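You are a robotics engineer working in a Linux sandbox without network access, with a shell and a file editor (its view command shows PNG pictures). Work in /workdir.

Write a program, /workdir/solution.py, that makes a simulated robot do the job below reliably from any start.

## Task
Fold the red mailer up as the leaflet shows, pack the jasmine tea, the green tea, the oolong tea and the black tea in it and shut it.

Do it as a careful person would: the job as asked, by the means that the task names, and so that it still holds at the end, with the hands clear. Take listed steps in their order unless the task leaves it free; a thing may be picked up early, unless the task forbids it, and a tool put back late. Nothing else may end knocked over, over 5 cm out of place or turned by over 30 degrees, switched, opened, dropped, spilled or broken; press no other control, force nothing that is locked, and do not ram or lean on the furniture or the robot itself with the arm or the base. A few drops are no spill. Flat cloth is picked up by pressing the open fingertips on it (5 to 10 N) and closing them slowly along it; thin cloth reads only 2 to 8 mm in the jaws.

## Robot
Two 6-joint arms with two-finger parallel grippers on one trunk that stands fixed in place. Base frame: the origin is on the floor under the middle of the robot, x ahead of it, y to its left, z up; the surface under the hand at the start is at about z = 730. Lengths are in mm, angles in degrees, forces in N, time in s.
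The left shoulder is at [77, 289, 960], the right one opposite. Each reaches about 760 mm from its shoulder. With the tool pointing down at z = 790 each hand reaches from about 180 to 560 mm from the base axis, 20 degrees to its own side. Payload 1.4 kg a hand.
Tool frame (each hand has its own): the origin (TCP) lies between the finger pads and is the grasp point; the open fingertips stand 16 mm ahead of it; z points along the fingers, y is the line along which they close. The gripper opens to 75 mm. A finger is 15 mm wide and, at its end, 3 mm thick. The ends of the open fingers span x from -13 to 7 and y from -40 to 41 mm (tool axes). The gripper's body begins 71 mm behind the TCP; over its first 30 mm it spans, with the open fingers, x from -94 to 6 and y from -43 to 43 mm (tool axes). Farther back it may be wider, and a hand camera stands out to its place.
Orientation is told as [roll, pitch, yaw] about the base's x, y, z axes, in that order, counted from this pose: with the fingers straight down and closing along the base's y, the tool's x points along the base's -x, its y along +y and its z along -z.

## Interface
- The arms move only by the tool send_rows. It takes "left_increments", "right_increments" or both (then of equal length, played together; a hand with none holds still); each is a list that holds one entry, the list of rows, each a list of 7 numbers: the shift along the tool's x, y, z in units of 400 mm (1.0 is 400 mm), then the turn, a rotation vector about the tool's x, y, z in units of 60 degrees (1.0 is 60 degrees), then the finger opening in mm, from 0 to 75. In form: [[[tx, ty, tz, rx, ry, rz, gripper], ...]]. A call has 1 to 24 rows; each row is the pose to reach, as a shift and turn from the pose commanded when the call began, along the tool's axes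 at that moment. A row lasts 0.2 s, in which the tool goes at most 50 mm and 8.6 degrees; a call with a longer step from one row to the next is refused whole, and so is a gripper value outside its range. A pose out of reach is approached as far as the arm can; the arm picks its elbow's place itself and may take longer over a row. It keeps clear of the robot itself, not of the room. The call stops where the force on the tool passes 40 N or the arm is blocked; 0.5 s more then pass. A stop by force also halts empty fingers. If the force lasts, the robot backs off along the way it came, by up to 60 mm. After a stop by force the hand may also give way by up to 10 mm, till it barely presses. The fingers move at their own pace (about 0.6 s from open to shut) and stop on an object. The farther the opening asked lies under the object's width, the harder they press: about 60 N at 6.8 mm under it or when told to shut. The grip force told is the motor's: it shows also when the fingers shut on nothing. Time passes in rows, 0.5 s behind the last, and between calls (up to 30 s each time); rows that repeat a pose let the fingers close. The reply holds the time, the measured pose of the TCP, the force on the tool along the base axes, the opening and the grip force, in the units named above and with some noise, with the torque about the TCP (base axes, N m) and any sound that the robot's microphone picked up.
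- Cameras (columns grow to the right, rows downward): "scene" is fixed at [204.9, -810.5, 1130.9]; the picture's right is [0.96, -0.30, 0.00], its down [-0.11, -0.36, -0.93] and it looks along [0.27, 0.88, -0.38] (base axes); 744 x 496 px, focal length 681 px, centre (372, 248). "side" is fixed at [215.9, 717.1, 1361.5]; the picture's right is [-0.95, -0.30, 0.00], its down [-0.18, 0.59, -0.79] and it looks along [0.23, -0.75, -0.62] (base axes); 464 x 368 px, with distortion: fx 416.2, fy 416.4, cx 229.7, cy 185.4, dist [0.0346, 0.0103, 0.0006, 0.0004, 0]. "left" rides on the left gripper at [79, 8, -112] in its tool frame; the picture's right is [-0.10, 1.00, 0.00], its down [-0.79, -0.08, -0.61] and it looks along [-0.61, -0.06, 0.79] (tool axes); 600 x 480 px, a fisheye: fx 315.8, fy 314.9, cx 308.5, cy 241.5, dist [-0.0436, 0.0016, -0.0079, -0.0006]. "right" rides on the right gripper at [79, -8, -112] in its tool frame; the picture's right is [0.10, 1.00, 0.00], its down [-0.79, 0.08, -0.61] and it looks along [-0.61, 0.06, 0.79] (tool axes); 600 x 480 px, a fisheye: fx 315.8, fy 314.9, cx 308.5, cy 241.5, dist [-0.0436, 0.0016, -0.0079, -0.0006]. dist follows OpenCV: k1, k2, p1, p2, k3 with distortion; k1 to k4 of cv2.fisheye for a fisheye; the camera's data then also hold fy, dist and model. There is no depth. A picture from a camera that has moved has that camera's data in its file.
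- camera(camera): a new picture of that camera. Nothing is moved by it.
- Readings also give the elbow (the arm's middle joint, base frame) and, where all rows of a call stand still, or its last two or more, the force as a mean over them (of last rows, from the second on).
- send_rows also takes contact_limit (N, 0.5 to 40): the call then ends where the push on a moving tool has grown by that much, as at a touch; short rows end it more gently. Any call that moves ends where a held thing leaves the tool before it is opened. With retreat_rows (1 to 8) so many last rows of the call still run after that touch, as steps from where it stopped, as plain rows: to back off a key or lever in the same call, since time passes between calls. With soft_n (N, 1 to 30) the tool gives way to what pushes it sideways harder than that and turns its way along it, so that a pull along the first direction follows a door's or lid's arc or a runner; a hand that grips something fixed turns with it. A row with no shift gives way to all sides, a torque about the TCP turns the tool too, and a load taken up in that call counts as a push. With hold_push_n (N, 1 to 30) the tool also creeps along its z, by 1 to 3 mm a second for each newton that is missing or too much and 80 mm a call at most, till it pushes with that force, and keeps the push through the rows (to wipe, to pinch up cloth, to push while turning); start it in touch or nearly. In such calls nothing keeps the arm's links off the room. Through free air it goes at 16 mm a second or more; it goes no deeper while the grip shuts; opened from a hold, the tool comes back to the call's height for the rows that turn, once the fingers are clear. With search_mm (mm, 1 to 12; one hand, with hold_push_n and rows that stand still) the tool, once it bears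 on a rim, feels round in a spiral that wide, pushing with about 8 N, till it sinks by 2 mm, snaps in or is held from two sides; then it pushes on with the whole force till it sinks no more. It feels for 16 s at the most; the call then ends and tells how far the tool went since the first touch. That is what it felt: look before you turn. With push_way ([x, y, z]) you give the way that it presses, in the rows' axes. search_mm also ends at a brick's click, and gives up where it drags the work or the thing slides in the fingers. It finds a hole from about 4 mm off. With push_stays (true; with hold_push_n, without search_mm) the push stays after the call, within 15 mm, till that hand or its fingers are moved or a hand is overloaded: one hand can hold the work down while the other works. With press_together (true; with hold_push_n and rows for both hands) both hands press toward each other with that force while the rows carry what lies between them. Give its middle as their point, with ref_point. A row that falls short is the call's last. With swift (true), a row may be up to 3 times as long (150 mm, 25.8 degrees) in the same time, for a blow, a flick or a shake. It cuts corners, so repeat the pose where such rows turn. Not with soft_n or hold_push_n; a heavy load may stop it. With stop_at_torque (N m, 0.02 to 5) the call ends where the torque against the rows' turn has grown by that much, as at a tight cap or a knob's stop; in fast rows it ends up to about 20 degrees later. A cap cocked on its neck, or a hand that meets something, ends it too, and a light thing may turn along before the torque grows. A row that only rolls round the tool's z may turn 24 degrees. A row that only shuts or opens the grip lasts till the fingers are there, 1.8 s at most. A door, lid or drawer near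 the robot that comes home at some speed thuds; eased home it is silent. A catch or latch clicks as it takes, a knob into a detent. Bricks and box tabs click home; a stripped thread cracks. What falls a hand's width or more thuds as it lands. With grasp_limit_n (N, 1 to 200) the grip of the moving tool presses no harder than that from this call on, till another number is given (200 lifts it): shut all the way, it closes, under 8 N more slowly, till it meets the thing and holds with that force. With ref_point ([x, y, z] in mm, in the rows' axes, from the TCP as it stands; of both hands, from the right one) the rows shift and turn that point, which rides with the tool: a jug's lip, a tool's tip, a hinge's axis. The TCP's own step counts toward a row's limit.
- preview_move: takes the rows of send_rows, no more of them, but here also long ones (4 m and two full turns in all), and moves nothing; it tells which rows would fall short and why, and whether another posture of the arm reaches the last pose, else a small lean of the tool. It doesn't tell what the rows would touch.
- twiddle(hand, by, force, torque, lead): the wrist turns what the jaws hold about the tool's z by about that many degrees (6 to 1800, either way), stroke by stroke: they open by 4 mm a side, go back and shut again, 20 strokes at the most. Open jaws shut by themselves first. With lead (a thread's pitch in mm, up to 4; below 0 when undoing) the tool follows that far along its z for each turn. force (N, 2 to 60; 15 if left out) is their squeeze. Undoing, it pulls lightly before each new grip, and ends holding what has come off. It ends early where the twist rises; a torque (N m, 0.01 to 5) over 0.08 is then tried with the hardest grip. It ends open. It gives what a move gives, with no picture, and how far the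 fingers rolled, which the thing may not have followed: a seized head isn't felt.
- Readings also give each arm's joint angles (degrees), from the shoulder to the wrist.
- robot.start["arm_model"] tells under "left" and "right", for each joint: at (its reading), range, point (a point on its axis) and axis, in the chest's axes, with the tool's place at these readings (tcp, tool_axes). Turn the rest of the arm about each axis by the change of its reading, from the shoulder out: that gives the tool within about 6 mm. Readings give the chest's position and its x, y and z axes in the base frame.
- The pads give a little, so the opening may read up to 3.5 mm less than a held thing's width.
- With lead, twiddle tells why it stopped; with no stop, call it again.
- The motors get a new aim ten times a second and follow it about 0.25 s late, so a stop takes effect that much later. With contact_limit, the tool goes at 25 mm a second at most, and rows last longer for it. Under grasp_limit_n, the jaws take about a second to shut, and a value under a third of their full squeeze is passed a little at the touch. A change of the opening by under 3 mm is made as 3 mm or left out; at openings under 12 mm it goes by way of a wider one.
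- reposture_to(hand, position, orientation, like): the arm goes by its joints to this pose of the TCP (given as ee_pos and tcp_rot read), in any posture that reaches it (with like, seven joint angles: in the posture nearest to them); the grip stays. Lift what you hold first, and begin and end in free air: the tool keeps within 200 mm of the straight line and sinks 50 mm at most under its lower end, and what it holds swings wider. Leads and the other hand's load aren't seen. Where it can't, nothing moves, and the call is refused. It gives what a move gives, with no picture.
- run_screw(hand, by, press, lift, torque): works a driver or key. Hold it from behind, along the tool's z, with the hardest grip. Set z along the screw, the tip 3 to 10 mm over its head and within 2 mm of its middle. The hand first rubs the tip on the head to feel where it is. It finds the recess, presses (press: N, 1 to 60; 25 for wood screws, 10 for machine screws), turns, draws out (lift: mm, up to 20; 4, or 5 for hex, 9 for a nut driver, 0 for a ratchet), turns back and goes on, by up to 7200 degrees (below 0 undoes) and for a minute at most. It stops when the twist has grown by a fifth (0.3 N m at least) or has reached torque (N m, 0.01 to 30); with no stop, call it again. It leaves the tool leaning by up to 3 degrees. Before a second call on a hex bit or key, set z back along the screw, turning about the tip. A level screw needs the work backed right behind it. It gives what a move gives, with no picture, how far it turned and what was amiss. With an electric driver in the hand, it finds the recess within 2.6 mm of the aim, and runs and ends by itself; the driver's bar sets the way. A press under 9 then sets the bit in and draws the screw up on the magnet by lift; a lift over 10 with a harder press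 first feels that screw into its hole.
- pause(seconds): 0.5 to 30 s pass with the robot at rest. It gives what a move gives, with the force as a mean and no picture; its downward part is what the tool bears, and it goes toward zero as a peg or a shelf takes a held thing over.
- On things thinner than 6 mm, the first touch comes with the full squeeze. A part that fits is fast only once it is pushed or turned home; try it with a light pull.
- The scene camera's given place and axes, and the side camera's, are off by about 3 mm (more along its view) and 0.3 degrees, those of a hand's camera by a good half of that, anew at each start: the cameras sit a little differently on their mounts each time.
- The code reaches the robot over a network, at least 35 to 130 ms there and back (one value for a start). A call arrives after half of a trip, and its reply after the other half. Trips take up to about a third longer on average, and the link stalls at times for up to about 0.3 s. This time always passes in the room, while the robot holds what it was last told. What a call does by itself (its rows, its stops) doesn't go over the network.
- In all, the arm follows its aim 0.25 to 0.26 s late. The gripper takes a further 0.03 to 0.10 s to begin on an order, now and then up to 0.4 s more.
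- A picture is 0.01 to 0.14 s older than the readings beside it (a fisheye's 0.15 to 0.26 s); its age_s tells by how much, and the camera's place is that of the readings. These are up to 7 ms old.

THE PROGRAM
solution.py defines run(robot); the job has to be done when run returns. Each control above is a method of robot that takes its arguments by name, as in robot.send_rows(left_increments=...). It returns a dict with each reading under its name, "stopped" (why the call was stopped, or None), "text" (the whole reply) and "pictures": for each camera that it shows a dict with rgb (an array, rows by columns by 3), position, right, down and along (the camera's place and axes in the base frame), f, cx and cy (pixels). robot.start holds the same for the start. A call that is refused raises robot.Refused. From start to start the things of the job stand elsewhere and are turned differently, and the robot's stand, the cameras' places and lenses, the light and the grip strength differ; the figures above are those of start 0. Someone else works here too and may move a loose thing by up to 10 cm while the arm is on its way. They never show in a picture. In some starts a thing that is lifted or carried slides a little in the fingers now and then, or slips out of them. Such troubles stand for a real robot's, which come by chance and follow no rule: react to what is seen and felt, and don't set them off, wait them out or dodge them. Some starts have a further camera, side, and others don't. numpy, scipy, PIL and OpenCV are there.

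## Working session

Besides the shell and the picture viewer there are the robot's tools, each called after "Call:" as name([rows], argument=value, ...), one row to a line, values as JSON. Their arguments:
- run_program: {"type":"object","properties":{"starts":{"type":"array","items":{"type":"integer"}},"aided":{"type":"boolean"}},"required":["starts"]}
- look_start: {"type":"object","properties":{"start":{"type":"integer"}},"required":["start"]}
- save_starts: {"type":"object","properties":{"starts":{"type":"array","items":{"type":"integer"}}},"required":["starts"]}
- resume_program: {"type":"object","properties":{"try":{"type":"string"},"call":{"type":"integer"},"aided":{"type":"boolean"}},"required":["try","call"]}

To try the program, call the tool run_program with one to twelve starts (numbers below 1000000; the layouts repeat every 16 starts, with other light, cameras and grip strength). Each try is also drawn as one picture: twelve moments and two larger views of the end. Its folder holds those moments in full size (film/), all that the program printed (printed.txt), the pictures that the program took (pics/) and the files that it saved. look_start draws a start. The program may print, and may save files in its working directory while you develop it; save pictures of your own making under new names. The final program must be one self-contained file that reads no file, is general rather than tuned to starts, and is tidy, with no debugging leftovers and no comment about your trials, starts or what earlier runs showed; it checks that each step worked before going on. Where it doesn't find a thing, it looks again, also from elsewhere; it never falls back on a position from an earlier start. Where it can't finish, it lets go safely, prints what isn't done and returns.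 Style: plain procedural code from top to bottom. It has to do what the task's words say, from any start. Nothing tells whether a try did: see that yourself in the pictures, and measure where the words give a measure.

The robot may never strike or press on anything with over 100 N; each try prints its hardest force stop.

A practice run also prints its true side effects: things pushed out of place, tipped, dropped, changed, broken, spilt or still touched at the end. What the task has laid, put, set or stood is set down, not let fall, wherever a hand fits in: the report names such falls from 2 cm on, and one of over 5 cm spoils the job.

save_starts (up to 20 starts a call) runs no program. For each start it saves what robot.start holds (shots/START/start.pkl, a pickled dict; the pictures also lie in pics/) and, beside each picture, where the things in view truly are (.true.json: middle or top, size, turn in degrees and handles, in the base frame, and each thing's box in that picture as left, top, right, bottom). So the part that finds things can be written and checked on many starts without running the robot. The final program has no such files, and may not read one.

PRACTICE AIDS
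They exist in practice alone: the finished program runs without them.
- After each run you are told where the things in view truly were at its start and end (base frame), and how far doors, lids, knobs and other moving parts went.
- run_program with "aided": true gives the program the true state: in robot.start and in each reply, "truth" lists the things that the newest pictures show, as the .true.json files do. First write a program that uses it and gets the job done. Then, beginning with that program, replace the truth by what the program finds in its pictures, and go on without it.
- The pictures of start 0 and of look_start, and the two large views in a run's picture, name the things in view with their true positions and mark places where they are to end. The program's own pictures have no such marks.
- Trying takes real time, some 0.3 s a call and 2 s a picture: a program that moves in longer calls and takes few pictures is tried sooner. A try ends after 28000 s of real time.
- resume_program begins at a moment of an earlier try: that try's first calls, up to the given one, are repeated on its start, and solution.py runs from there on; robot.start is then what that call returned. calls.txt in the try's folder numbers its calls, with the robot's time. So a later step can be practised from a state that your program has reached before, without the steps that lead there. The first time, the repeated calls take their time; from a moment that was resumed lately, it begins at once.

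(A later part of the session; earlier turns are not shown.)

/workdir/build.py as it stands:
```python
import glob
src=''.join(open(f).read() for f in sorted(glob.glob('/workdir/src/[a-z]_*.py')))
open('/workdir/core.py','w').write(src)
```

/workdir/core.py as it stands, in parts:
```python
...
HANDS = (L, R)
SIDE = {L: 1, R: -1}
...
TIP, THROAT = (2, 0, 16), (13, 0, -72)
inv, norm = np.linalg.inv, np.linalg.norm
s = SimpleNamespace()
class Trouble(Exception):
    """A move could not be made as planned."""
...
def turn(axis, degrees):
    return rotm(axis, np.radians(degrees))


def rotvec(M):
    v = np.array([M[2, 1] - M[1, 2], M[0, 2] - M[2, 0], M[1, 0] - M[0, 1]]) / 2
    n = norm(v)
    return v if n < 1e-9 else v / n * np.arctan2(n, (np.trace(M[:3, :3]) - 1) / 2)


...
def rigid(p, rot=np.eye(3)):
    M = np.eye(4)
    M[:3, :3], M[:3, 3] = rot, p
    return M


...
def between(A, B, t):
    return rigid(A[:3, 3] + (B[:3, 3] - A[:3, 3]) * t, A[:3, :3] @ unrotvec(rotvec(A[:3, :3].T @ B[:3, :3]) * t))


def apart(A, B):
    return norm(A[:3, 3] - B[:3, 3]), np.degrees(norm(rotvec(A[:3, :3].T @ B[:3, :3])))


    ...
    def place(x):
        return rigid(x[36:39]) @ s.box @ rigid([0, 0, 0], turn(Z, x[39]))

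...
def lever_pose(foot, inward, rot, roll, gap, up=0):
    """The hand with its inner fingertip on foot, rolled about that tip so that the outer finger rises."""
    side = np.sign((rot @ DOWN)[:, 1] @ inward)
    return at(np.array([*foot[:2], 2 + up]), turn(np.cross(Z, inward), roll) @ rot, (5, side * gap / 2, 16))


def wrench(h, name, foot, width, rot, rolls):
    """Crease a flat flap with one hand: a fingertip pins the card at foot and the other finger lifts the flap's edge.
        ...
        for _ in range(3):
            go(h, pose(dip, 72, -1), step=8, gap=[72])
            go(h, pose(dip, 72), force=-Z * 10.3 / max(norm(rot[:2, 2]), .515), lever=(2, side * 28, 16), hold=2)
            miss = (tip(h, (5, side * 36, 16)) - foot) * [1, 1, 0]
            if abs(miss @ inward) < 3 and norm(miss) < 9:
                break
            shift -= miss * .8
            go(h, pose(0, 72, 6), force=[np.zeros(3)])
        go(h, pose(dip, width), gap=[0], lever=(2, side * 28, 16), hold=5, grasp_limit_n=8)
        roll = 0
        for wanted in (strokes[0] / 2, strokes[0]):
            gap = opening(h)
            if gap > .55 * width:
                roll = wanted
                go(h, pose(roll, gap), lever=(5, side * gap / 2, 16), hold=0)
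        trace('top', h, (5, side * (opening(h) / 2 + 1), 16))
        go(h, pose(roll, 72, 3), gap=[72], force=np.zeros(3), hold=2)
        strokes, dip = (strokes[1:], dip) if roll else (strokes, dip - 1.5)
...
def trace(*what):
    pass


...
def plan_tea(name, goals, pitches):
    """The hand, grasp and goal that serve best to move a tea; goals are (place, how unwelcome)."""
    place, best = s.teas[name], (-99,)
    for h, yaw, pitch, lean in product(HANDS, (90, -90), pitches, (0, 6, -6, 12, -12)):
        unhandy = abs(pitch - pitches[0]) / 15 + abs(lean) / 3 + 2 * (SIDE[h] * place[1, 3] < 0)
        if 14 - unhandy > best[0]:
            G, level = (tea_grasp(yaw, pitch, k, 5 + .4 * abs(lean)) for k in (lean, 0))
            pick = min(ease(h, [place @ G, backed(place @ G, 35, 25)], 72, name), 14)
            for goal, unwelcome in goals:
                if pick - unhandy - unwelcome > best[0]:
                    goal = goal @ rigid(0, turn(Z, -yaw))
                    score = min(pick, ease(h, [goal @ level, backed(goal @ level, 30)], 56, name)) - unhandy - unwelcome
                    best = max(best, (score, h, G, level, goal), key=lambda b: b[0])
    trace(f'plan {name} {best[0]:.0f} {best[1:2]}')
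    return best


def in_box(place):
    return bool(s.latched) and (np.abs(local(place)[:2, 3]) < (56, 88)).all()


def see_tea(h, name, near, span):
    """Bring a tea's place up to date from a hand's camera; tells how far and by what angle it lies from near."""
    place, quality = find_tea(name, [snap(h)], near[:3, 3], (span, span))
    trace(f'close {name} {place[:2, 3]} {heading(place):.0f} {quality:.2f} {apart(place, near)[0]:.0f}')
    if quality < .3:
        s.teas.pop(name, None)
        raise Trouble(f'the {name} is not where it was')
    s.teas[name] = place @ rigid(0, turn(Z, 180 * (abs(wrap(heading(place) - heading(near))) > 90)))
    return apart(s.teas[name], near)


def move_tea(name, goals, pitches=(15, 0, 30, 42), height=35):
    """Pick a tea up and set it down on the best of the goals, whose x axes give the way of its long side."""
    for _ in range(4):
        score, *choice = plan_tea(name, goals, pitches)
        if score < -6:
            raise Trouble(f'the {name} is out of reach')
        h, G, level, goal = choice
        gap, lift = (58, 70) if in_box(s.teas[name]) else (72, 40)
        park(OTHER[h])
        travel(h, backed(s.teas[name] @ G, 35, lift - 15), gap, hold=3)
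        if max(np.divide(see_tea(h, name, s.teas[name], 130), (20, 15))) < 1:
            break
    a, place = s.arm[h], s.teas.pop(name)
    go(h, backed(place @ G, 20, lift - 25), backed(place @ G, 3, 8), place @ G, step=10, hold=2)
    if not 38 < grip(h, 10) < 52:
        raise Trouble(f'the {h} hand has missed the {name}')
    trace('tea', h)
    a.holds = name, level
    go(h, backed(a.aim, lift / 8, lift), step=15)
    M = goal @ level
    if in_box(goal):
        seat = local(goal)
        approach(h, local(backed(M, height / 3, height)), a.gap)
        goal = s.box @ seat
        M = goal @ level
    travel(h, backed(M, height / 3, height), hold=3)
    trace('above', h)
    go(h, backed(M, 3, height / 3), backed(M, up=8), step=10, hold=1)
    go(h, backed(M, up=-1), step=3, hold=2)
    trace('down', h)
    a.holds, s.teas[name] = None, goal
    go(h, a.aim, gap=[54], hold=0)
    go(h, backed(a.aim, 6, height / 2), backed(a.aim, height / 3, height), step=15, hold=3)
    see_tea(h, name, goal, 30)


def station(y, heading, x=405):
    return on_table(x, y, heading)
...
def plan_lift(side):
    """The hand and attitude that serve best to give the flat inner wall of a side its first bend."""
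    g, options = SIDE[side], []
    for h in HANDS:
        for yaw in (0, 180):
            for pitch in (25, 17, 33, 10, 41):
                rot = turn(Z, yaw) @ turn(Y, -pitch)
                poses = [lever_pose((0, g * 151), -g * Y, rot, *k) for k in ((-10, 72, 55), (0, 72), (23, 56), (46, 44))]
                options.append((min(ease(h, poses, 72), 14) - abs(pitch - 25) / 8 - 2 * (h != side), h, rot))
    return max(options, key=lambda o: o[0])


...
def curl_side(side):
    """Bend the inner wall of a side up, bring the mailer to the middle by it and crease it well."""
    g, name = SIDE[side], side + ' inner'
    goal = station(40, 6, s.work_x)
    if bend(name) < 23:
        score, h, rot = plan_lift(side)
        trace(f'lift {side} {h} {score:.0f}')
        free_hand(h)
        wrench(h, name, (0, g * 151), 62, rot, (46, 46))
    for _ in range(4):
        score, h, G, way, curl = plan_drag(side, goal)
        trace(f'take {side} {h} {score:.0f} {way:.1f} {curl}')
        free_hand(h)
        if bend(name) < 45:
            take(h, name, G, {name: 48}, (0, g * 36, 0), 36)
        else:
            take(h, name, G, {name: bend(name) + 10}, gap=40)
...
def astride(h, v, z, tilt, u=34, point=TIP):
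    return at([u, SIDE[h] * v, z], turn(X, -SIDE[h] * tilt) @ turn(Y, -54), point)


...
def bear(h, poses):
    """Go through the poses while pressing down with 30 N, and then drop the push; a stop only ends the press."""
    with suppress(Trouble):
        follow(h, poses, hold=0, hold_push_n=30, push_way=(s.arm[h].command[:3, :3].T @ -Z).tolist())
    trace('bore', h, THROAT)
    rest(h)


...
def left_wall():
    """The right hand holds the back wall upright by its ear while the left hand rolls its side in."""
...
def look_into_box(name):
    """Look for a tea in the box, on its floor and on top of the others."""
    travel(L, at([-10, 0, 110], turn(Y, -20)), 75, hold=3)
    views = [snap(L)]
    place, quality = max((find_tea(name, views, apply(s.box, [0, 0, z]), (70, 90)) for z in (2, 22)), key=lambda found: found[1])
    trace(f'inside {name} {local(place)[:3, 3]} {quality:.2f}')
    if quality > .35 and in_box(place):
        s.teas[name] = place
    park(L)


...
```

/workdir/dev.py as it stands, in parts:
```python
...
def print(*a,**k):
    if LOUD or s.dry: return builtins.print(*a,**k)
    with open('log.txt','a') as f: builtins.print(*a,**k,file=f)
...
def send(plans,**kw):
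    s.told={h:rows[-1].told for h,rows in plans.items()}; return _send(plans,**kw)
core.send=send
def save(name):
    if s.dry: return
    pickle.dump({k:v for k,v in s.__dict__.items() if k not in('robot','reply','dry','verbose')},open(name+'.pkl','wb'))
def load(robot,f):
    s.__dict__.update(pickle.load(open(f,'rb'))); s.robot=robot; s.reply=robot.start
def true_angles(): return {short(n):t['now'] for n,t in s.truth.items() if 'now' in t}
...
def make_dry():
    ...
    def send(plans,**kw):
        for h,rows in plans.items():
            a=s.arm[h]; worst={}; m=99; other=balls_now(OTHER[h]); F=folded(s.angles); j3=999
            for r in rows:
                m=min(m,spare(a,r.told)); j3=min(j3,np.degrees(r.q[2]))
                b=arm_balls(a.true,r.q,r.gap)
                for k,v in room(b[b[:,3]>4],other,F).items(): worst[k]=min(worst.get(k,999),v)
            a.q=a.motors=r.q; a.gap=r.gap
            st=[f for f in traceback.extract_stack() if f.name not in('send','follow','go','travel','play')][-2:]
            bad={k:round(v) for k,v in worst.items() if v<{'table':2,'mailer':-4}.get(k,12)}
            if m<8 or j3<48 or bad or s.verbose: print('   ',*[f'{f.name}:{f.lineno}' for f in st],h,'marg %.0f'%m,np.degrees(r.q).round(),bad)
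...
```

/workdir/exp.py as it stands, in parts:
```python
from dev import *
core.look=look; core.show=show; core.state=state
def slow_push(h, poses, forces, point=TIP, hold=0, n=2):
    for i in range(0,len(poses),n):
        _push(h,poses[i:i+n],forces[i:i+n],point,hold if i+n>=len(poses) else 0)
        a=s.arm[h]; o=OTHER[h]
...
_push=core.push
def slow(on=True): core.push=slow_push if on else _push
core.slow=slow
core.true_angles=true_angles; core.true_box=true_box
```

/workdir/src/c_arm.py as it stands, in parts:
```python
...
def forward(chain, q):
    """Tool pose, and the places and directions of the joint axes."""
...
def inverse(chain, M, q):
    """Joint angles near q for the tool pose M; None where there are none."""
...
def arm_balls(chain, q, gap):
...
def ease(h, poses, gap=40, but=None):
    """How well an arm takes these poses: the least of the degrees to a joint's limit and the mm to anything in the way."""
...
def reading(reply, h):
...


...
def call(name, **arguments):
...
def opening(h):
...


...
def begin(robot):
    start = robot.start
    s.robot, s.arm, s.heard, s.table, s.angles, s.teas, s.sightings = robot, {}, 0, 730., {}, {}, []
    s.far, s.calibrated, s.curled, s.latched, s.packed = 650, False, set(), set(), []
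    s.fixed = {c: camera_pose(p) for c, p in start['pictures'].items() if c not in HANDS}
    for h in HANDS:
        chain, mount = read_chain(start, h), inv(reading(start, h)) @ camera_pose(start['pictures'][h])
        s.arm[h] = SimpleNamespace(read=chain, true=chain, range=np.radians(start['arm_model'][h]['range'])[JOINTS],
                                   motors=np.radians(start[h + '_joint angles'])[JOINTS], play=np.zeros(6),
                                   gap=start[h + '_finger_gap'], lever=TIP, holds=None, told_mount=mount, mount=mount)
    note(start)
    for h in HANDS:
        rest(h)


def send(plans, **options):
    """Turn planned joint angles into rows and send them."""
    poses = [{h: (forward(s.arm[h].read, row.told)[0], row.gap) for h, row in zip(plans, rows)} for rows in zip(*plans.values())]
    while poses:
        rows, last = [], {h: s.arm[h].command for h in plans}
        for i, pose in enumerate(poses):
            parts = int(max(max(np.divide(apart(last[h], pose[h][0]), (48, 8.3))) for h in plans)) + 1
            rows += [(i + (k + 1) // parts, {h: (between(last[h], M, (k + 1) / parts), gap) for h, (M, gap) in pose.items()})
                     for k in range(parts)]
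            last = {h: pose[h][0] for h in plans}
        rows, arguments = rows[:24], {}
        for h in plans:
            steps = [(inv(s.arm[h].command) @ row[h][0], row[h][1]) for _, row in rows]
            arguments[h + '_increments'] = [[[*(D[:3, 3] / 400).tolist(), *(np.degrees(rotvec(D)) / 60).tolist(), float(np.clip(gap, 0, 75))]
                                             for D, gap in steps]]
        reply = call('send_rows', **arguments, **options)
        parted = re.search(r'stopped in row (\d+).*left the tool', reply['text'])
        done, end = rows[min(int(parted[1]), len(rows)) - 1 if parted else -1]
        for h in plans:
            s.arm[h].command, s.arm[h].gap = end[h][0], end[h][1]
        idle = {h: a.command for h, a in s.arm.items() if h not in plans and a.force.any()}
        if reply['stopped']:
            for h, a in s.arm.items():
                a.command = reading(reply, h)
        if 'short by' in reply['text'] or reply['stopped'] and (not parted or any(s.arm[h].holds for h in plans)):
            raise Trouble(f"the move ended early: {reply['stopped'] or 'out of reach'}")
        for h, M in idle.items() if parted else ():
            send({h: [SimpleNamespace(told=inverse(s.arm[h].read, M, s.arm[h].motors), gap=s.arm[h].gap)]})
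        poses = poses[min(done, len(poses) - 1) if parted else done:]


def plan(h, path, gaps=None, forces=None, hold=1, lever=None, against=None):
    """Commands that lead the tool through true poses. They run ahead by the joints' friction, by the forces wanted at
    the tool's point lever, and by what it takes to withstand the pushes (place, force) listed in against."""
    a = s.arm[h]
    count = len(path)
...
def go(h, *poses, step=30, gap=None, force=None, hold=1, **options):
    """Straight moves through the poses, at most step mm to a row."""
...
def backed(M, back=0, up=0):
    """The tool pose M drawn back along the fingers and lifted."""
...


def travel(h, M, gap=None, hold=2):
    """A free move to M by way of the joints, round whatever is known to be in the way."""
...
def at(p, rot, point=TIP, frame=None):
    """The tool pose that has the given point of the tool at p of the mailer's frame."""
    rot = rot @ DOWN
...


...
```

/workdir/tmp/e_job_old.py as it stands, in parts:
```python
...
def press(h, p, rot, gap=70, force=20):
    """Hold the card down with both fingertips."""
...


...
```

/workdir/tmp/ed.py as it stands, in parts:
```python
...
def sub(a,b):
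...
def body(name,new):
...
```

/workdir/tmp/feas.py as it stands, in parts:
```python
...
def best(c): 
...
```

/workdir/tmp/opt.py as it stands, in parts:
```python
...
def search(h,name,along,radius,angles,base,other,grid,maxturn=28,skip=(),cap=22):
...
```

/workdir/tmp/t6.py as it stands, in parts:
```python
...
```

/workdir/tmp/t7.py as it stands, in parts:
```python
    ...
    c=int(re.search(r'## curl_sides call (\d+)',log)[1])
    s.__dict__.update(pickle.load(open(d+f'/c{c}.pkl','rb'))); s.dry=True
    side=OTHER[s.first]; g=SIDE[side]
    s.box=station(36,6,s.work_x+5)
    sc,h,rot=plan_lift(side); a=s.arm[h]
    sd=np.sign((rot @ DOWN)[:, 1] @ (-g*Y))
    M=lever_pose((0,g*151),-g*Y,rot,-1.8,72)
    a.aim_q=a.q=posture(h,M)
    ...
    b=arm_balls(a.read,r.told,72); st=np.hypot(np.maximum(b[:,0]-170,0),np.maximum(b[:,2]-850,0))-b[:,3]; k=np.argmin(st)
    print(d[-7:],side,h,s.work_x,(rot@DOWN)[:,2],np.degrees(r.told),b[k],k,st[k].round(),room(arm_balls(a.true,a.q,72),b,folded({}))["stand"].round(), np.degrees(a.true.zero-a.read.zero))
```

```bash
cd /workdir/tmp; cat > e1.py <<'EOF'
from ed import *
body('send','''
def send(plans, **options):
    """Turn planned joint angles into rows and send them. The robot's stop for a thing that has left the jaws is passed
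    over where they are not meant to hold anything, and so is its stop for a blocked arm at the end of a wanted press."""
    poses = [{h: (forward(s.arm[h].read, row.told)[0], row.gap) for h, row in zip(plans, rows)} for rows in zip(*plans.values())]
    pressing = any(rows[-1].force.any() for rows in plans.values())
    while poses:
        rows, last = [], {h: s.arm[h].command for h in plans}
        for i, pose in enumerate(poses):
            parts = int(max(max(np.divide(apart(last[h], pose[h][0]), (48, 8.3))) for h in plans)) + 1
            rows += [(i + (k + 1) // parts, {h: (between(last[h], M, (k + 1) / parts), gap) for h, (M, gap) in pose.items()})
                     for k in range(parts)]
            last = {h: pose[h][0] for h in plans}
        rows, arguments = rows[:24], {}
        for h in plans:
            steps = [(inv(s.arm[h].command) @ row[h][0], row[h][1]) for _, row in rows]
            arguments[h + '_increments'] = [[[*(D[:3, 3] / 400).tolist(), *(np.degrees(rotvec(D)) / 60).tolist(), float(np.clip(gap, 0, 75))]
                                             for D, gap in steps]]
        reply = call('send_rows', **arguments, **options)
        stop = re.search(r'stopped in row (\\d+)', reply['text'])
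        done, end = rows[min(int(stop[1]), len(rows)) - 1 if stop else -1]
        parted = 'left the tool' in reply['text'] and not any(s.arm[h].holds for h in plans)
        pressed = 'was blocked' in reply['text'] and pressing and end is rows[-1][1]
        for h in plans:
            s.arm[h].command, s.arm[h].gap = end[h][0], end[h][1]
        idle = {h: a.command for h, a in s.arm.items() if h not in plans and a.force.any() and reply['stopped']}
        for h, a in s.arm.items() if reply['stopped'] else ():
            a.command = reading(reply, h)
        if 'short by' in reply['text'] or reply['stopped'] and not parted and not pressed:
            raise Trouble(f"the move ended early: {reply['stopped'] or 'out of reach'}")
        for h, M in idle.items():
            a = s.arm[h]
            send({h: [SimpleNamespace(told=inverse(a.read, M, a.motors), gap=a.gap, force=a.force)]})
        poses = poses[min(done, len(poses) - 1) if parted else done:]
''')
sub("""        go(h, pose(dip, width), gap=[0], lever=(2, side * 28, 16), hold=5, grasp_limit_n=8)
""","""        go(h, pose(dip, width), gap=[0], lever=(2, side * 28, 16), hold=0, grasp_limit_n=8)
        call('pause', seconds=1)
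""")
sub("""                poses = [lever_pose((0, g * 151), -g * Y, rot, *k) for k in ((-10, 72, 55), (0, 72), (23, 56), (46, 44))]
                options.append((min(ease(h, poses, 72), 14) - abs(pitch - 25) / 8 - 2 * (h != side), h, rot))
""","""                poses = [lever_pose((u, g * 151), -g * Y, rot, *k) for k in ((0, 72), (-10, 72, 55), (23, 56), (46, 44))]
                poses.append(rigid(-40 * X) @ poses[0])  # where the command lies while the fingertip presses
                options.append((min(ease(h, poses, 72), 14) - abs(pitch - 25) / 8 - abs(u) / 8 - 2 * (h != side), h, rot, u))
""")
sub("""        for yaw in (0, 180):
            for pitch in (25, 17, 33, 10, 41):
""","""        for yaw, u in product((0, 180), (0, 20)):
            for pitch in (25, 17, 33, 10, 41):
""")
sub("score, h, rot = plan_lift(side)","score, h, rot, u = plan_lift(side)")
sub("trace(f'lift {side} {h} {score:.0f}')","trace(f'lift {side} {h} {score:.0f} {u} {rot[:, 2]}')")
sub("wrench(h, name, (0, g * 151), 62, rot, (46, 46))","wrench(h, name, (u, g * 151), 62, rot, (46, 46))")
sub("product(HANDS, (90, -90), pitches, (0, 6, -6, 12, -12))","product(HANDS, (90, -90), pitches, (0, 6, -6, 12, -12, 20, -20))")
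sub("5 + .4 * abs(lean)","5 + abs(lean) / 5")
sub("""        unhandy = abs(pitch - pitches[0]) / 15 + abs(lean) / 3 + 2 * (SIDE[h] * place[1, 3] < 0)
""","""        unhandy = abs(pitch - pitches[0]) / 15 + (lean / 7) ** 2 + 2 * (SIDE[h] * place[1, 3] < 0) + 9 * s.missed.count((name, h, pitch))
""")
sub("best = max(best, (score, h, G, level, goal), key=lambda b: b[0])","best = max(best, (score, h, pitch, G, level, goal), key=lambda b: b[0])")
sub("trace(f'plan {name} {best[0]:.0f} {best[1:2]}')","trace(f'plan {name} {best[0]:.0f} {best[1:3]}')")
sub("h, G, level, goal = choice","h, pitch, G, level, goal = choice")
sub("""    a, place = s.arm[h], s.teas.pop(name)
""","""    a, place = s.arm[h], s.teas.pop(name)
    s.missed.append((name, h, pitch))
""")
sub("""    a.holds = name, level
""","""    a.holds = name, level
    s.missed.pop()
""")
sub("""    s.far, s.calibrated, s.curled, s.latched, s.packed = 650, False, set(), set(), []""","""    s.far, s.calibrated, s.curled, s.latched, s.packed, s.missed = 650, False, set(), set(), [], []""")
sub("""    go(h, backed(a.aim, 6, height / 2), backed(a.aim, height / 3, height), step=15, hold=3)
    see_tea(h, name, goal, 30)
""","""    go(h, backed(a.aim, 6, height / 2), backed(a.aim, height / 3, height), step=15, hold=3)
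    if in_box(goal):
        travel(h, over_box(), 75, hold=3)
    see_tea(h, name, goal, 30)
""")
sub("""def see_tea(h, name, near, span):""","""def over_box():
    \"\"\"The tool pose from which a hand's camera sees the whole floor of the box.\"\"\"
    return at([0, 0, 110], turn(Y, -15))


def see_tea(h, name, near, span):""")
sub("travel(L, at([-10, 0, 110], turn(Y, -20)), 75, hold=3)","travel(L, over_box(), 75, hold=3)")
sub("""def load(robot,f):
    s.__dict__.update(pickle.load(open(f,'rb')));""","""def load(robot,f):
    s.missed=[]; s.__dict__.update(pickle.load(open(f,'rb')));""")
sub("""    s.told={h:rows[-1].told for h,rows in plans.items()}; return""","""    for h,rows in plans.items():
        if rows[-1].force.any():
            b=arm_balls(s.arm[h].read,rows[-1].told,rows[-1].gap); m=(np.hypot(np.maximum(b[:,0]-170,0),np.maximum(b[:,2]-850,0))-b[:,3]).min()
            if m<8: print('  near stand',s.n,h,'%.0f'%m)
    s.told={h:rows[-1].told for h,rows in plans.items()}; return""")
EOF
python e1.py; cd ..; python build.py; sed -i 's/sc,h,rot=plan_lift/sc,h,rot,u=plan_lift/; s/M=lever_pose((0,g/M=lever_pose((u,g/; s/print(d\[-7:\],/print(d[-7:],"%.0f"%sc,u,/' tmp/t7.py; python tmp/t7.py | cut -c1-150; cd tmp; sed -i 's/s.dry=True$/s.dry=True; s.missed=[]/; s/G=b\[2\]/G=b[3]/' t6.py; python t6.py | grep -e '->' | cut -c1-230
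```

```text
_start0 14 0 right right 372.0 [ 0.4  0.  -0.9] [ 25.2  34.5 130.6   5.7  95.9  16.5] [ 216.5 -191.4  814.2   22. ] 60 25.0 76.0 [-0.1 -1.   0.5 -1.1 
_start1 14 0 right right 355 [ 0.4  0.  -0.9] [ 27.6  31.4 135.3   0.9  97.8  16.2] [ 204.2 -191.5  812.3   22. ] 60 12.0 59.0 [ 0.3  0.1 -0.2 -4.  -0
start10 14 0 right right 372.0 [ 0.4  0.  -0.9] [ 23.6  37.1 126.7  12.8  97.3  14.4] [ 221.8 -201.2  820.8   22. ] 60 30.0 76.0 [-0.8 -0.2  0.7  4.3 
start11 10 20 left left 360.00358750476494 [ 0.3  0.  -1. ] [ 13.   30.2 134.    8.2  94.8  19.1] [219.7 224.  830.2  22. ] 60 28.0 57.0 [-0.4 -0.3  0
start12 14 0 right right 372.0 [ 0.4  0.  -0.9] [ 26.1  34.5 130.9   1.5  99.6  17.2] [ 224.7 -185.9  805.1   22. ] 60 33.0 76.0 [ 0.8 -0.4  0.8 -5.1 
start13 14 0 right right 372.0 [ 0.4  0.  -0.9] [ 23.2  38.4 124.5  15.2  97.5  16.5] [ 226.4 -195.8  821.9   22. ] 60 34.0 76.0 [-0.1 -0.8  1.6  5.3 
start14 14 0 right right 355 [ 0.4  0.  -0.9] [ 27.2  33.  133.5   4.   99.7  19.7] [ 204.4 -186.1  812.    22. ] 60 12.0 59.0 [ 0.6 -0.4  0.1 -1.   1
start15 14 0 right right 355 [ 0.4  0.  -0.9] [ 26.5  31.5 134.7   2.3  98.5  17.1] [ 206.8 -192.7  813.9   22. ] 60 15.0 59.0 [-0.2 -0.4  0.1 -2.9 -0
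_start3 14 0 right right 372.0 [ 0.4  0.  -0.9] [ 25.5  35.6 129.    6.5  98.6  15.9] [ 222.3 -191.6  811.8   22. ] 60 30.0 76.0 [ 0.6 -0.6  0.1 -0.2 
_start5 14 0 right right 372.0 [ 0.4  0.  -0.9] [ 24.   36.9 127.7  12.2  98.6  18.1] [ 216.7 -194.3  818.5   22. ] 60 25.0 76.0 [-0.3  0.2 -0.   4.1 
_start7 14 0 right right 372.0 [ 0.4  0.  -0.9] [ 24.1  35.9 128.1   9.5  97.   13.6] [ 223.3 -200.3  818.    22. ] 60 31.0 76.0 [-0.6  0.1  0.3  1.4 
_start8 14 0 right right 355 [ 0.4  0.  -0.9] [ 27.   32.6 133.8   6.3  99.3  18.7] [ 199.4 -191.6  817.6   22. ] 60 7.0 59.0 [ 0.5 -0.4  0.9  0.7  0.
0 jas [ 325  313 -120] 6 -> 14l [ 0.   0.3 -1. ] | gre [ 300 -216  145] 13  | ool [523 220 164] 14  | bla [ 454 -304   18] 14  | 
1 jas [ 250  349 -163] 2 -> 14l [ 0.   0.3 -1. ] | gre [ 354 -274  140] 14  | ool [ 361  295 -147] 14  | bla [ 464 -277 -173] 14  | 
8 jas [497 277 107] 14  | gre [ 315 -230   30] 14  | ool [270 315 -53] -22 -> 13l [ 0.  0. -1.] | bla [ 414 -290 -119] 14  | 
11 jas [445  68 155] 14  | gre [ 374 -422  -23] 12  | ool [433 241 141] 14  | bla [ 242 -378  160] 2 -> 13r [ 0.1 -0.3 -1. ] | 
13 jas [649 160 169] -1 -> -2l [-0.3  0.2 -0.9] | gre [ 516 -367  104] 14  | ool [ 552  320 -130] 14  | bla [ 412 -253   44] 14  | 
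14 jas [309 151   2] 14  | gre [ 289 -415  135] 3 -> 14r [ 0.  -0.3 -1. ] | ool [525 167 132] 14  | bla [ 527 -395    7] 14  | 
```

```bash
cd /workdir; cat > solution.py <<'EOF'
import sys; sys.path.insert(0,'/workdir')
from exp import *
import dev
dev.LOUD=True
def latch(h):
    heard, inward = s.heard, s.box[:3, 1] * -SIDE[h] * 2
    def pose(roll, z=62):
        return astride(h, 86, z, -roll, -42, THROAT)
    go(h, pose(4, 68), step=4, lever=THROAT, grasp_limit_n=200)
    go(h, pose(5), force=-Z * 10, hold=2)
    go(h, pose(3), gap=[24], hold=2)
    go(h, pose(3), force=inward - Z * 24, hold=2)
    bear(h, [pose(roll) for roll in [3] * 8 + [5, 6, 4, 2] * 4])
    go(h, pose(1, 64), force=-Z * 2, lever=THROAT, gap=[18], hold=2)
    save('c%d'%s.n); print('saved',s.n)
    for seq in ((12,7),(12,7),(12,7.5),(12,8),(12,7),(10,7),(10,7),(11,8),(16,8),(12,6),(12,8.5),(12,7.5)):
        out=[]
        for g in seq:
            go(h, pose(1, 64), gap=[g], hold=2); out+=[g,opening(h),s.reply[h+'_gripper_force']]
        call('pause',seconds=1); print(out,opening(h),s.reply[h+'_gripper_force'])
    raise SystemExit
core.latch=latch
def run(robot):
    load(robot,'/workdir/runs/113_start0/c418.pkl')
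    try: left_wall()
    except SystemExit: pass
EOF
```

```text
(no output)
```

Call:
resume_program(try="113_start0", call=418, aided=true)

```text
start 0: the program ran to its end; ended at 716 s after 77 calls; force stops 0; side effects: present right back ear is still touched; present left side is still touched; present left inner is still touched; picture: runs/115_start0/film.png
truly, at the start (base frame, mm): red mailer middle [413.0, -2.0, 731.0], turned -88.0 degrees; jasmine tea middle [325.0, 313.0, 740.0], turned -120.0 degrees; red mailer inside top [417.0, -2.0, 732.0], turned -88.0 degrees; green tea middle [300.0, -216.0, 740.0], turned 145.0 degrees; oolong tea middle [523.0, 220.0, 740.0], turned 164.0 degrees; black tea middle [454.0, -304.0, 740.0], turned 18.0 degrees; red mailer right inner wall middle [420.0, -187.0, 731.0], turned to 0.0 degrees (shut 90.0, open 0.0); red mailer right front ear middle [333.0, -119.0, 731.0], turned to -0.0 degrees (shut 90.0, open 0.0); red mailer right wall top middle [419.0, -155.0, 731.0], turned to 0.0 degrees (shut 90.0, open 0.0); red mailer right outer wall middle [418.0, -123.0, 731.0], turned to -0.0 degrees (shut 90.0, open 0.0); red mailer left front ear middle [325.0, 109.0, 731.0], turned to -0.0 degrees (shut 90.0, open 0.0); red mailer left outer wall middle [408.0, 119.0, 731.0], turned to -0.0 degrees (shut 90.0, open 0.0); red mailer front wall middle [328.0, -5.0, 731.0], turned to 0.0 degrees (shut 90.0, open 0.0); red mailer left wall top middle [407.0, 151.0, 731.0], turned to 0.0 degrees (shut 90.0, open 0.0); red mailer left inner wall middle [406.0, 183.0, 731.0], turned to 0.0 degrees (shut 90.0, open 0.0); red mailer right back ear middle [501.0, -113.0, 731.0], turned to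 0.0 degrees (shut 90.0, open 0.0)
truly, at the end (base frame, mm): red mailer middle [410.0, 24.0, 731.0], turned -105.0 degrees; jasmine tea middle [344.0, 341.0, 740.0], turned -82.0 degrees; green tea middle [332.0, -271.0, 740.0], turned 91.0 degrees; oolong tea middle [536.0, 372.0, 740.0], turned -80.0 degrees; black tea middle [454.0, -304.0, 740.0], turned 18.0 degrees; red mailer left back ear middle [462.0, 103.0, 758.0], turned to 89.5 degrees (shut 90.0, open 0.0); red mailer left outer wall middle [433.0, 113.0, 761.0], turned to 89.8 degrees (shut 90.0, open 0.0); red mailer left inner wall middle [431.0, 106.0, 763.0], turned to 110.1 degrees (shut 90.0, open 0.0); red mailer right back ear middle [416.0, -82.0, 758.0], turned to 61.4 degrees (shut 90.0, open 0.0); red mailer left wall top middle [432.0, 110.0, 791.0], turned to 66.6 degrees (shut 90.0, open 0.0); red mailer right outer wall middle [378.0, -93.0, 732.0], turned to 0.8 degrees (shut 90.0, open 0.0); red mailer left front ear middle [402.0, 118.0, 759.0], turned to 89.5 degrees (shut 90.0, open 0.0); red mailer right front ear middle [357.0, -55.0, 759.0], turned to 89.3 degrees (shut 90.0, open 0.0); red mailer right wall top middle [370.0, -124.0, 732.0], turned to -0.5 degrees (shut 90.0, open 0.0); red mailer right inner wall middle [366.0, -142.0, 756.0], turned to 57.7 degrees (shut 90.0, open 0.0); red mailer right lid wing middle [435.0, -90.0, 846.0], turned to 0.3 degrees (shut 90.0, open 0.0)
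truly, parts that move: red mailer right inner wall turns from 90 (shut) to 0 (open) degrees: 0 at the start, 0 to 122.9 on the way, 57.7 at the end; red mailer right front ear turns from 90 (shut) to 0 (open) degrees: -0 at the start, -63.3 to 166.3 on the way, 89.3 at the end; red mailer right wall top turns from 90 (shut) to 0 (open) degrees: 0 at the start, -0.9 to 9.5 on the way, -0.5 at the end; red mailer right outer wall turns from 90 (shut) to 0 (open) degrees: -0 at the start, -2.2 to 6.5 on the way, 0.8 at the end; red mailer left front ear turns from 90 (shut) to 0 (open) degrees: -0 at the start, -63.3 to 165.7 on the way, 89.5 at the end; red mailer left outer wall turns from 90 (shut) to 0 (open) degrees: -0 at the start, -2 to 90.5 on the way, 89.8 at the end; red mailer front wall turns from 90 (shut) to 0 (open) degrees: 0 at the start, 0 to 163.6 on the way, 91.1 at the end; red mailer left wall top turns from 90 (shut) to 0 (open) degrees: 0 at the start, -1.7 to 85.6 on the way, 66.6 at the end
-3.2]  T 404 28 -13 2 ri=58 rfe=90 ro=2 lfe=89 lo=17 li=58 rbe=63
swung l [-17.7 136.4  77.8] g 1.7 37.3 F [0.0, 2.1, -4.5]  T 403 28 -12 2 ri=58 rfe=90 ro=1 lfe=89 lo=40 li=49 rbe=64
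swung l [-13.8  88.9  92.8] g 1.7 37.0 F [-4.7, 6.5, 0.5]  T 406 28 -13  ri=58 rfe=90 lfe=89 lo=82 lt=-2 li=27 rbe=62
swung l [-12.7 132.8  75.7] g 1.7 37.3 F [4.1, -2.7, -0.1]  T 406 28 -14  ri=58 rfe=90 lfe=89 lo=45 li=51 rbe=62
  sv 441 off [ 3. -2.] -0.6 moved 3 0 q 0.87 1s front 89/91? back 78/79? lo 39/39 li 51/52
(160, 59) l [ 32.7 160.4  55.2] g 47.6 0.0 F [4.0, 1.8, -4.7]  T 407 27 -14  ri=58 rfe=90 lo=40 li=57 rbe=61 lbe=86
(130, 68) l [ 34.5 131.1  66.2] g 47.6 0.0 F [3.0, 1.5, -4.2]  T 407 27 -14  ri=58 rfe=90 lo=50 lt=2 li=75 rbe=61 lbe=86 lw=12
(103, 68) l [ 33.7 104.6  66.2] g 50.7 0.1 F [4.2, 2.1, -4.6]  T 407 27 -14  ri=58 rfe=90 lo=60 lt=4 li=86 rbe=61 lbe=86 lw=12
(74, 62) l [36.5 79.2 61.7] g 50.7 0.2 F [2.1, 0.9, -1.1]  T 407 27 -15  ri=58 rfe=90 lfe=90 lo=88 lt=3 li=75 rbe=61 lbe=89 lw=12
swung r [  23.6 -104.9   34.2] g 1.7 36.9 F [-2.4, -2.2, 12.2]  T 407 27 -15  ri=58 rfe=90 lo=87 lt=3 li=77 rbe=61 lbe=89 lw=4
(73, 50) l [38.3 76.  52.9] g 44.8 0.4 F [-0.9, 1.6, -4.0]  T 407 27 -15  ri=58 rfe=90 lo=90 lt=4 li=96 rbe=61 lbe=90 lw=3
(74, 42) l [39.1 75.6 46.5] g 38.1 0.5 F [0.2, 0.7, -3.4]  T 408 27 -15  ri=58 rfe=90 lfe=90 lo=90 lt=6 li=112 rbe=61 lbe=90
(76.5, 36) l [38.9 77.3 41.9] g 31.4 1.0 F [-2.8, 3.1, 3.9]  T 408 27 -15  ri=58 rfe=90 lfe=90 lo=90 lt=8 li=125 rbe=61 lbe=90
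(84.5, 31) l [39.2 84.7 38.8] g 15.7 7.9 F [-4.3, 3.5, 4.3]  T 408 26 -15  ri=58 rfe=89 lfe=90 lo=90 lt=20 li=138 rbe=61 lbe=90
  off 454 left [-0.   5.7  3.4 14.6 -3.3  1.7] [0.5, -1.1, 18.5] []
  off 455 left [-1.   2.4  4.  16.7 -6.6  2.7] [-8.3, 0.4, 30.2] ['hold_push_n', 'push_way']
bore l [-39.3  85.2  52.5] g 24.1 1.4 F [-8.3, 0.4, 30.2]  T 411 26 -16  ri=58 rfe=89 lfe=90 lo=89 lt=86 li=82 rbe=60 lbe=90
saved 457
  ! 459 stopped in row 3 (left hand): the held thing left the tool; the commanded pose is now the measured one
[12, 12.3, 0.5, 7, 7.0, 60.1] 7.0 59.7
[12, 12.0, 0.3, 7, 7.6, 9.3] 7.6 8.4
[12, 11.8, 0.1, 7.5, 7.8, 2.3] 7.8 2.5
[12, 12.0, 0.5, 8, 8.1, 0.6] 8.1 1.0
[12, 12.0, 0.6, 7, 7.6, 8.5] 7.6 8.5
[10, 9.5, 0.4, 7, 7.3, 26.0] 7.3 24.7
[10, 10.4, 0.6, 7, 7.6, 5.6] 7.6 6.2
[11, 10.9, 0.2, 8, 12.0, 2.2] 12.3 0.6
[16, 16.2, 0.2, 8, 8.1, 1.6] 8.1 0.4
[12, 12.0, 0.2, 6, 7.6, 8.3] 7.6 8.1
[12, 11.8, 0.1, 8.5, 7.8, 2.5] 7.8 2.6
[12, 11.8, 0.7, 7.5, 7.0, 37.7] 12.0 0.5
```

```bash
cd /workdir; python build.py; grep -n "def latch" -A32 src/f_steps.py; ls runs | tail -3; ls runs/115_start0 | tr '\n' ' '; grep -n "s.missed" src/*.py dev.py | cut -c1-120
```

```text
445:def latch(h):
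446-    """Press the ridge of a side down with the gripper's throat: first with the inner wall hanging free, which sets the
447-    ridge's crease, and then with the wall squeezed flat, so that both tabs click into their slots."""
448-    heard, inward = s.heard, s.box[:3, 1] * -SIDE[h] * 2
449-
450-    def pose(roll, z=62):
451-        return astride(h, 86, z, -roll, -42, THROAT)
452-
453-    go(h, pose(4, 68), step=4, lever=THROAT, grasp_limit_n=200)
454-    for _ in range(5):
455-        go(h, pose(5), force=-Z * 10, hold=2)
456-        go(h, pose(3), gap=[24], hold=2)
457-        go(h, pose(3), force=inward - Z * 24, hold=2)
458-        bear(h, [pose(roll) for roll in [3] * 8 + [5, 6, 4, 2] * 4])
459-        go(h, pose(1, 64), force=-Z * 2, lever=THROAT, gap=[18], hold=2)
460-        go(h, pose(1, 64), gap=[12], hold=1)
461-        go(h, pose(1, 64), gap=[7], hold=3)
462-        trace('flat', h, THROAT)
463-        go(h, pose(1), force=inward - Z * 22, hold=2)
464-        bear(h, [pose(1)] * 10)
465-        if s.heard >= heard + 2:
466-            s.latched.add(h)
467-            break
468-    go(h, astride(h, 89, 72, 0, -42, THROAT), gap=[30], hold=0)
469-    go(h, backed(s.arm[h].aim, up=45), hold=2)
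470-    if h not in s.latched:
471-        raise Trouble(f'the {h} wall has not clicked home')
472-    s.angles.update({'front': 90, 'back': 90})
473-    survey([h], {'front': 4, 'back': 4})
474-
475-
476-def left_ears():
477-    hold(R, station(-10, 20, 400))
113_start8
114_start0
115_start0
c457.pkl calls.txt film film.png pics printed.txt solution.py sv422.pkl sv426.pkl sv441.pkl src/c_arm.py:212:    s.far, s.calibrated, s.curled, s.latched, s.packed, s.missed = 650, False, set(), set(), [], []
src/e_job.py:224:        raise Trouble(f'the {h} hand has missed the {name}')
src/f_steps.py:79:        unhandy = abs(pitch - pitches[0]) / 15 + (lean / 7) ** 2 + 2 * (SIDE[h] * place[1, 3] < 0) + 9
src/f_steps.py:125:    s.missed.append((name, h, pitch))
src/f_steps.py:128:        raise Trouble(f'the {h} hand has missed the {name}')
src/f_steps.py:131:    s.missed.pop()
dev.py:45:    s.missed=[]; s.__dict__.update(pickle.load(open(f,'rb'))); s.robot=robot; s.reply=robot.start
```

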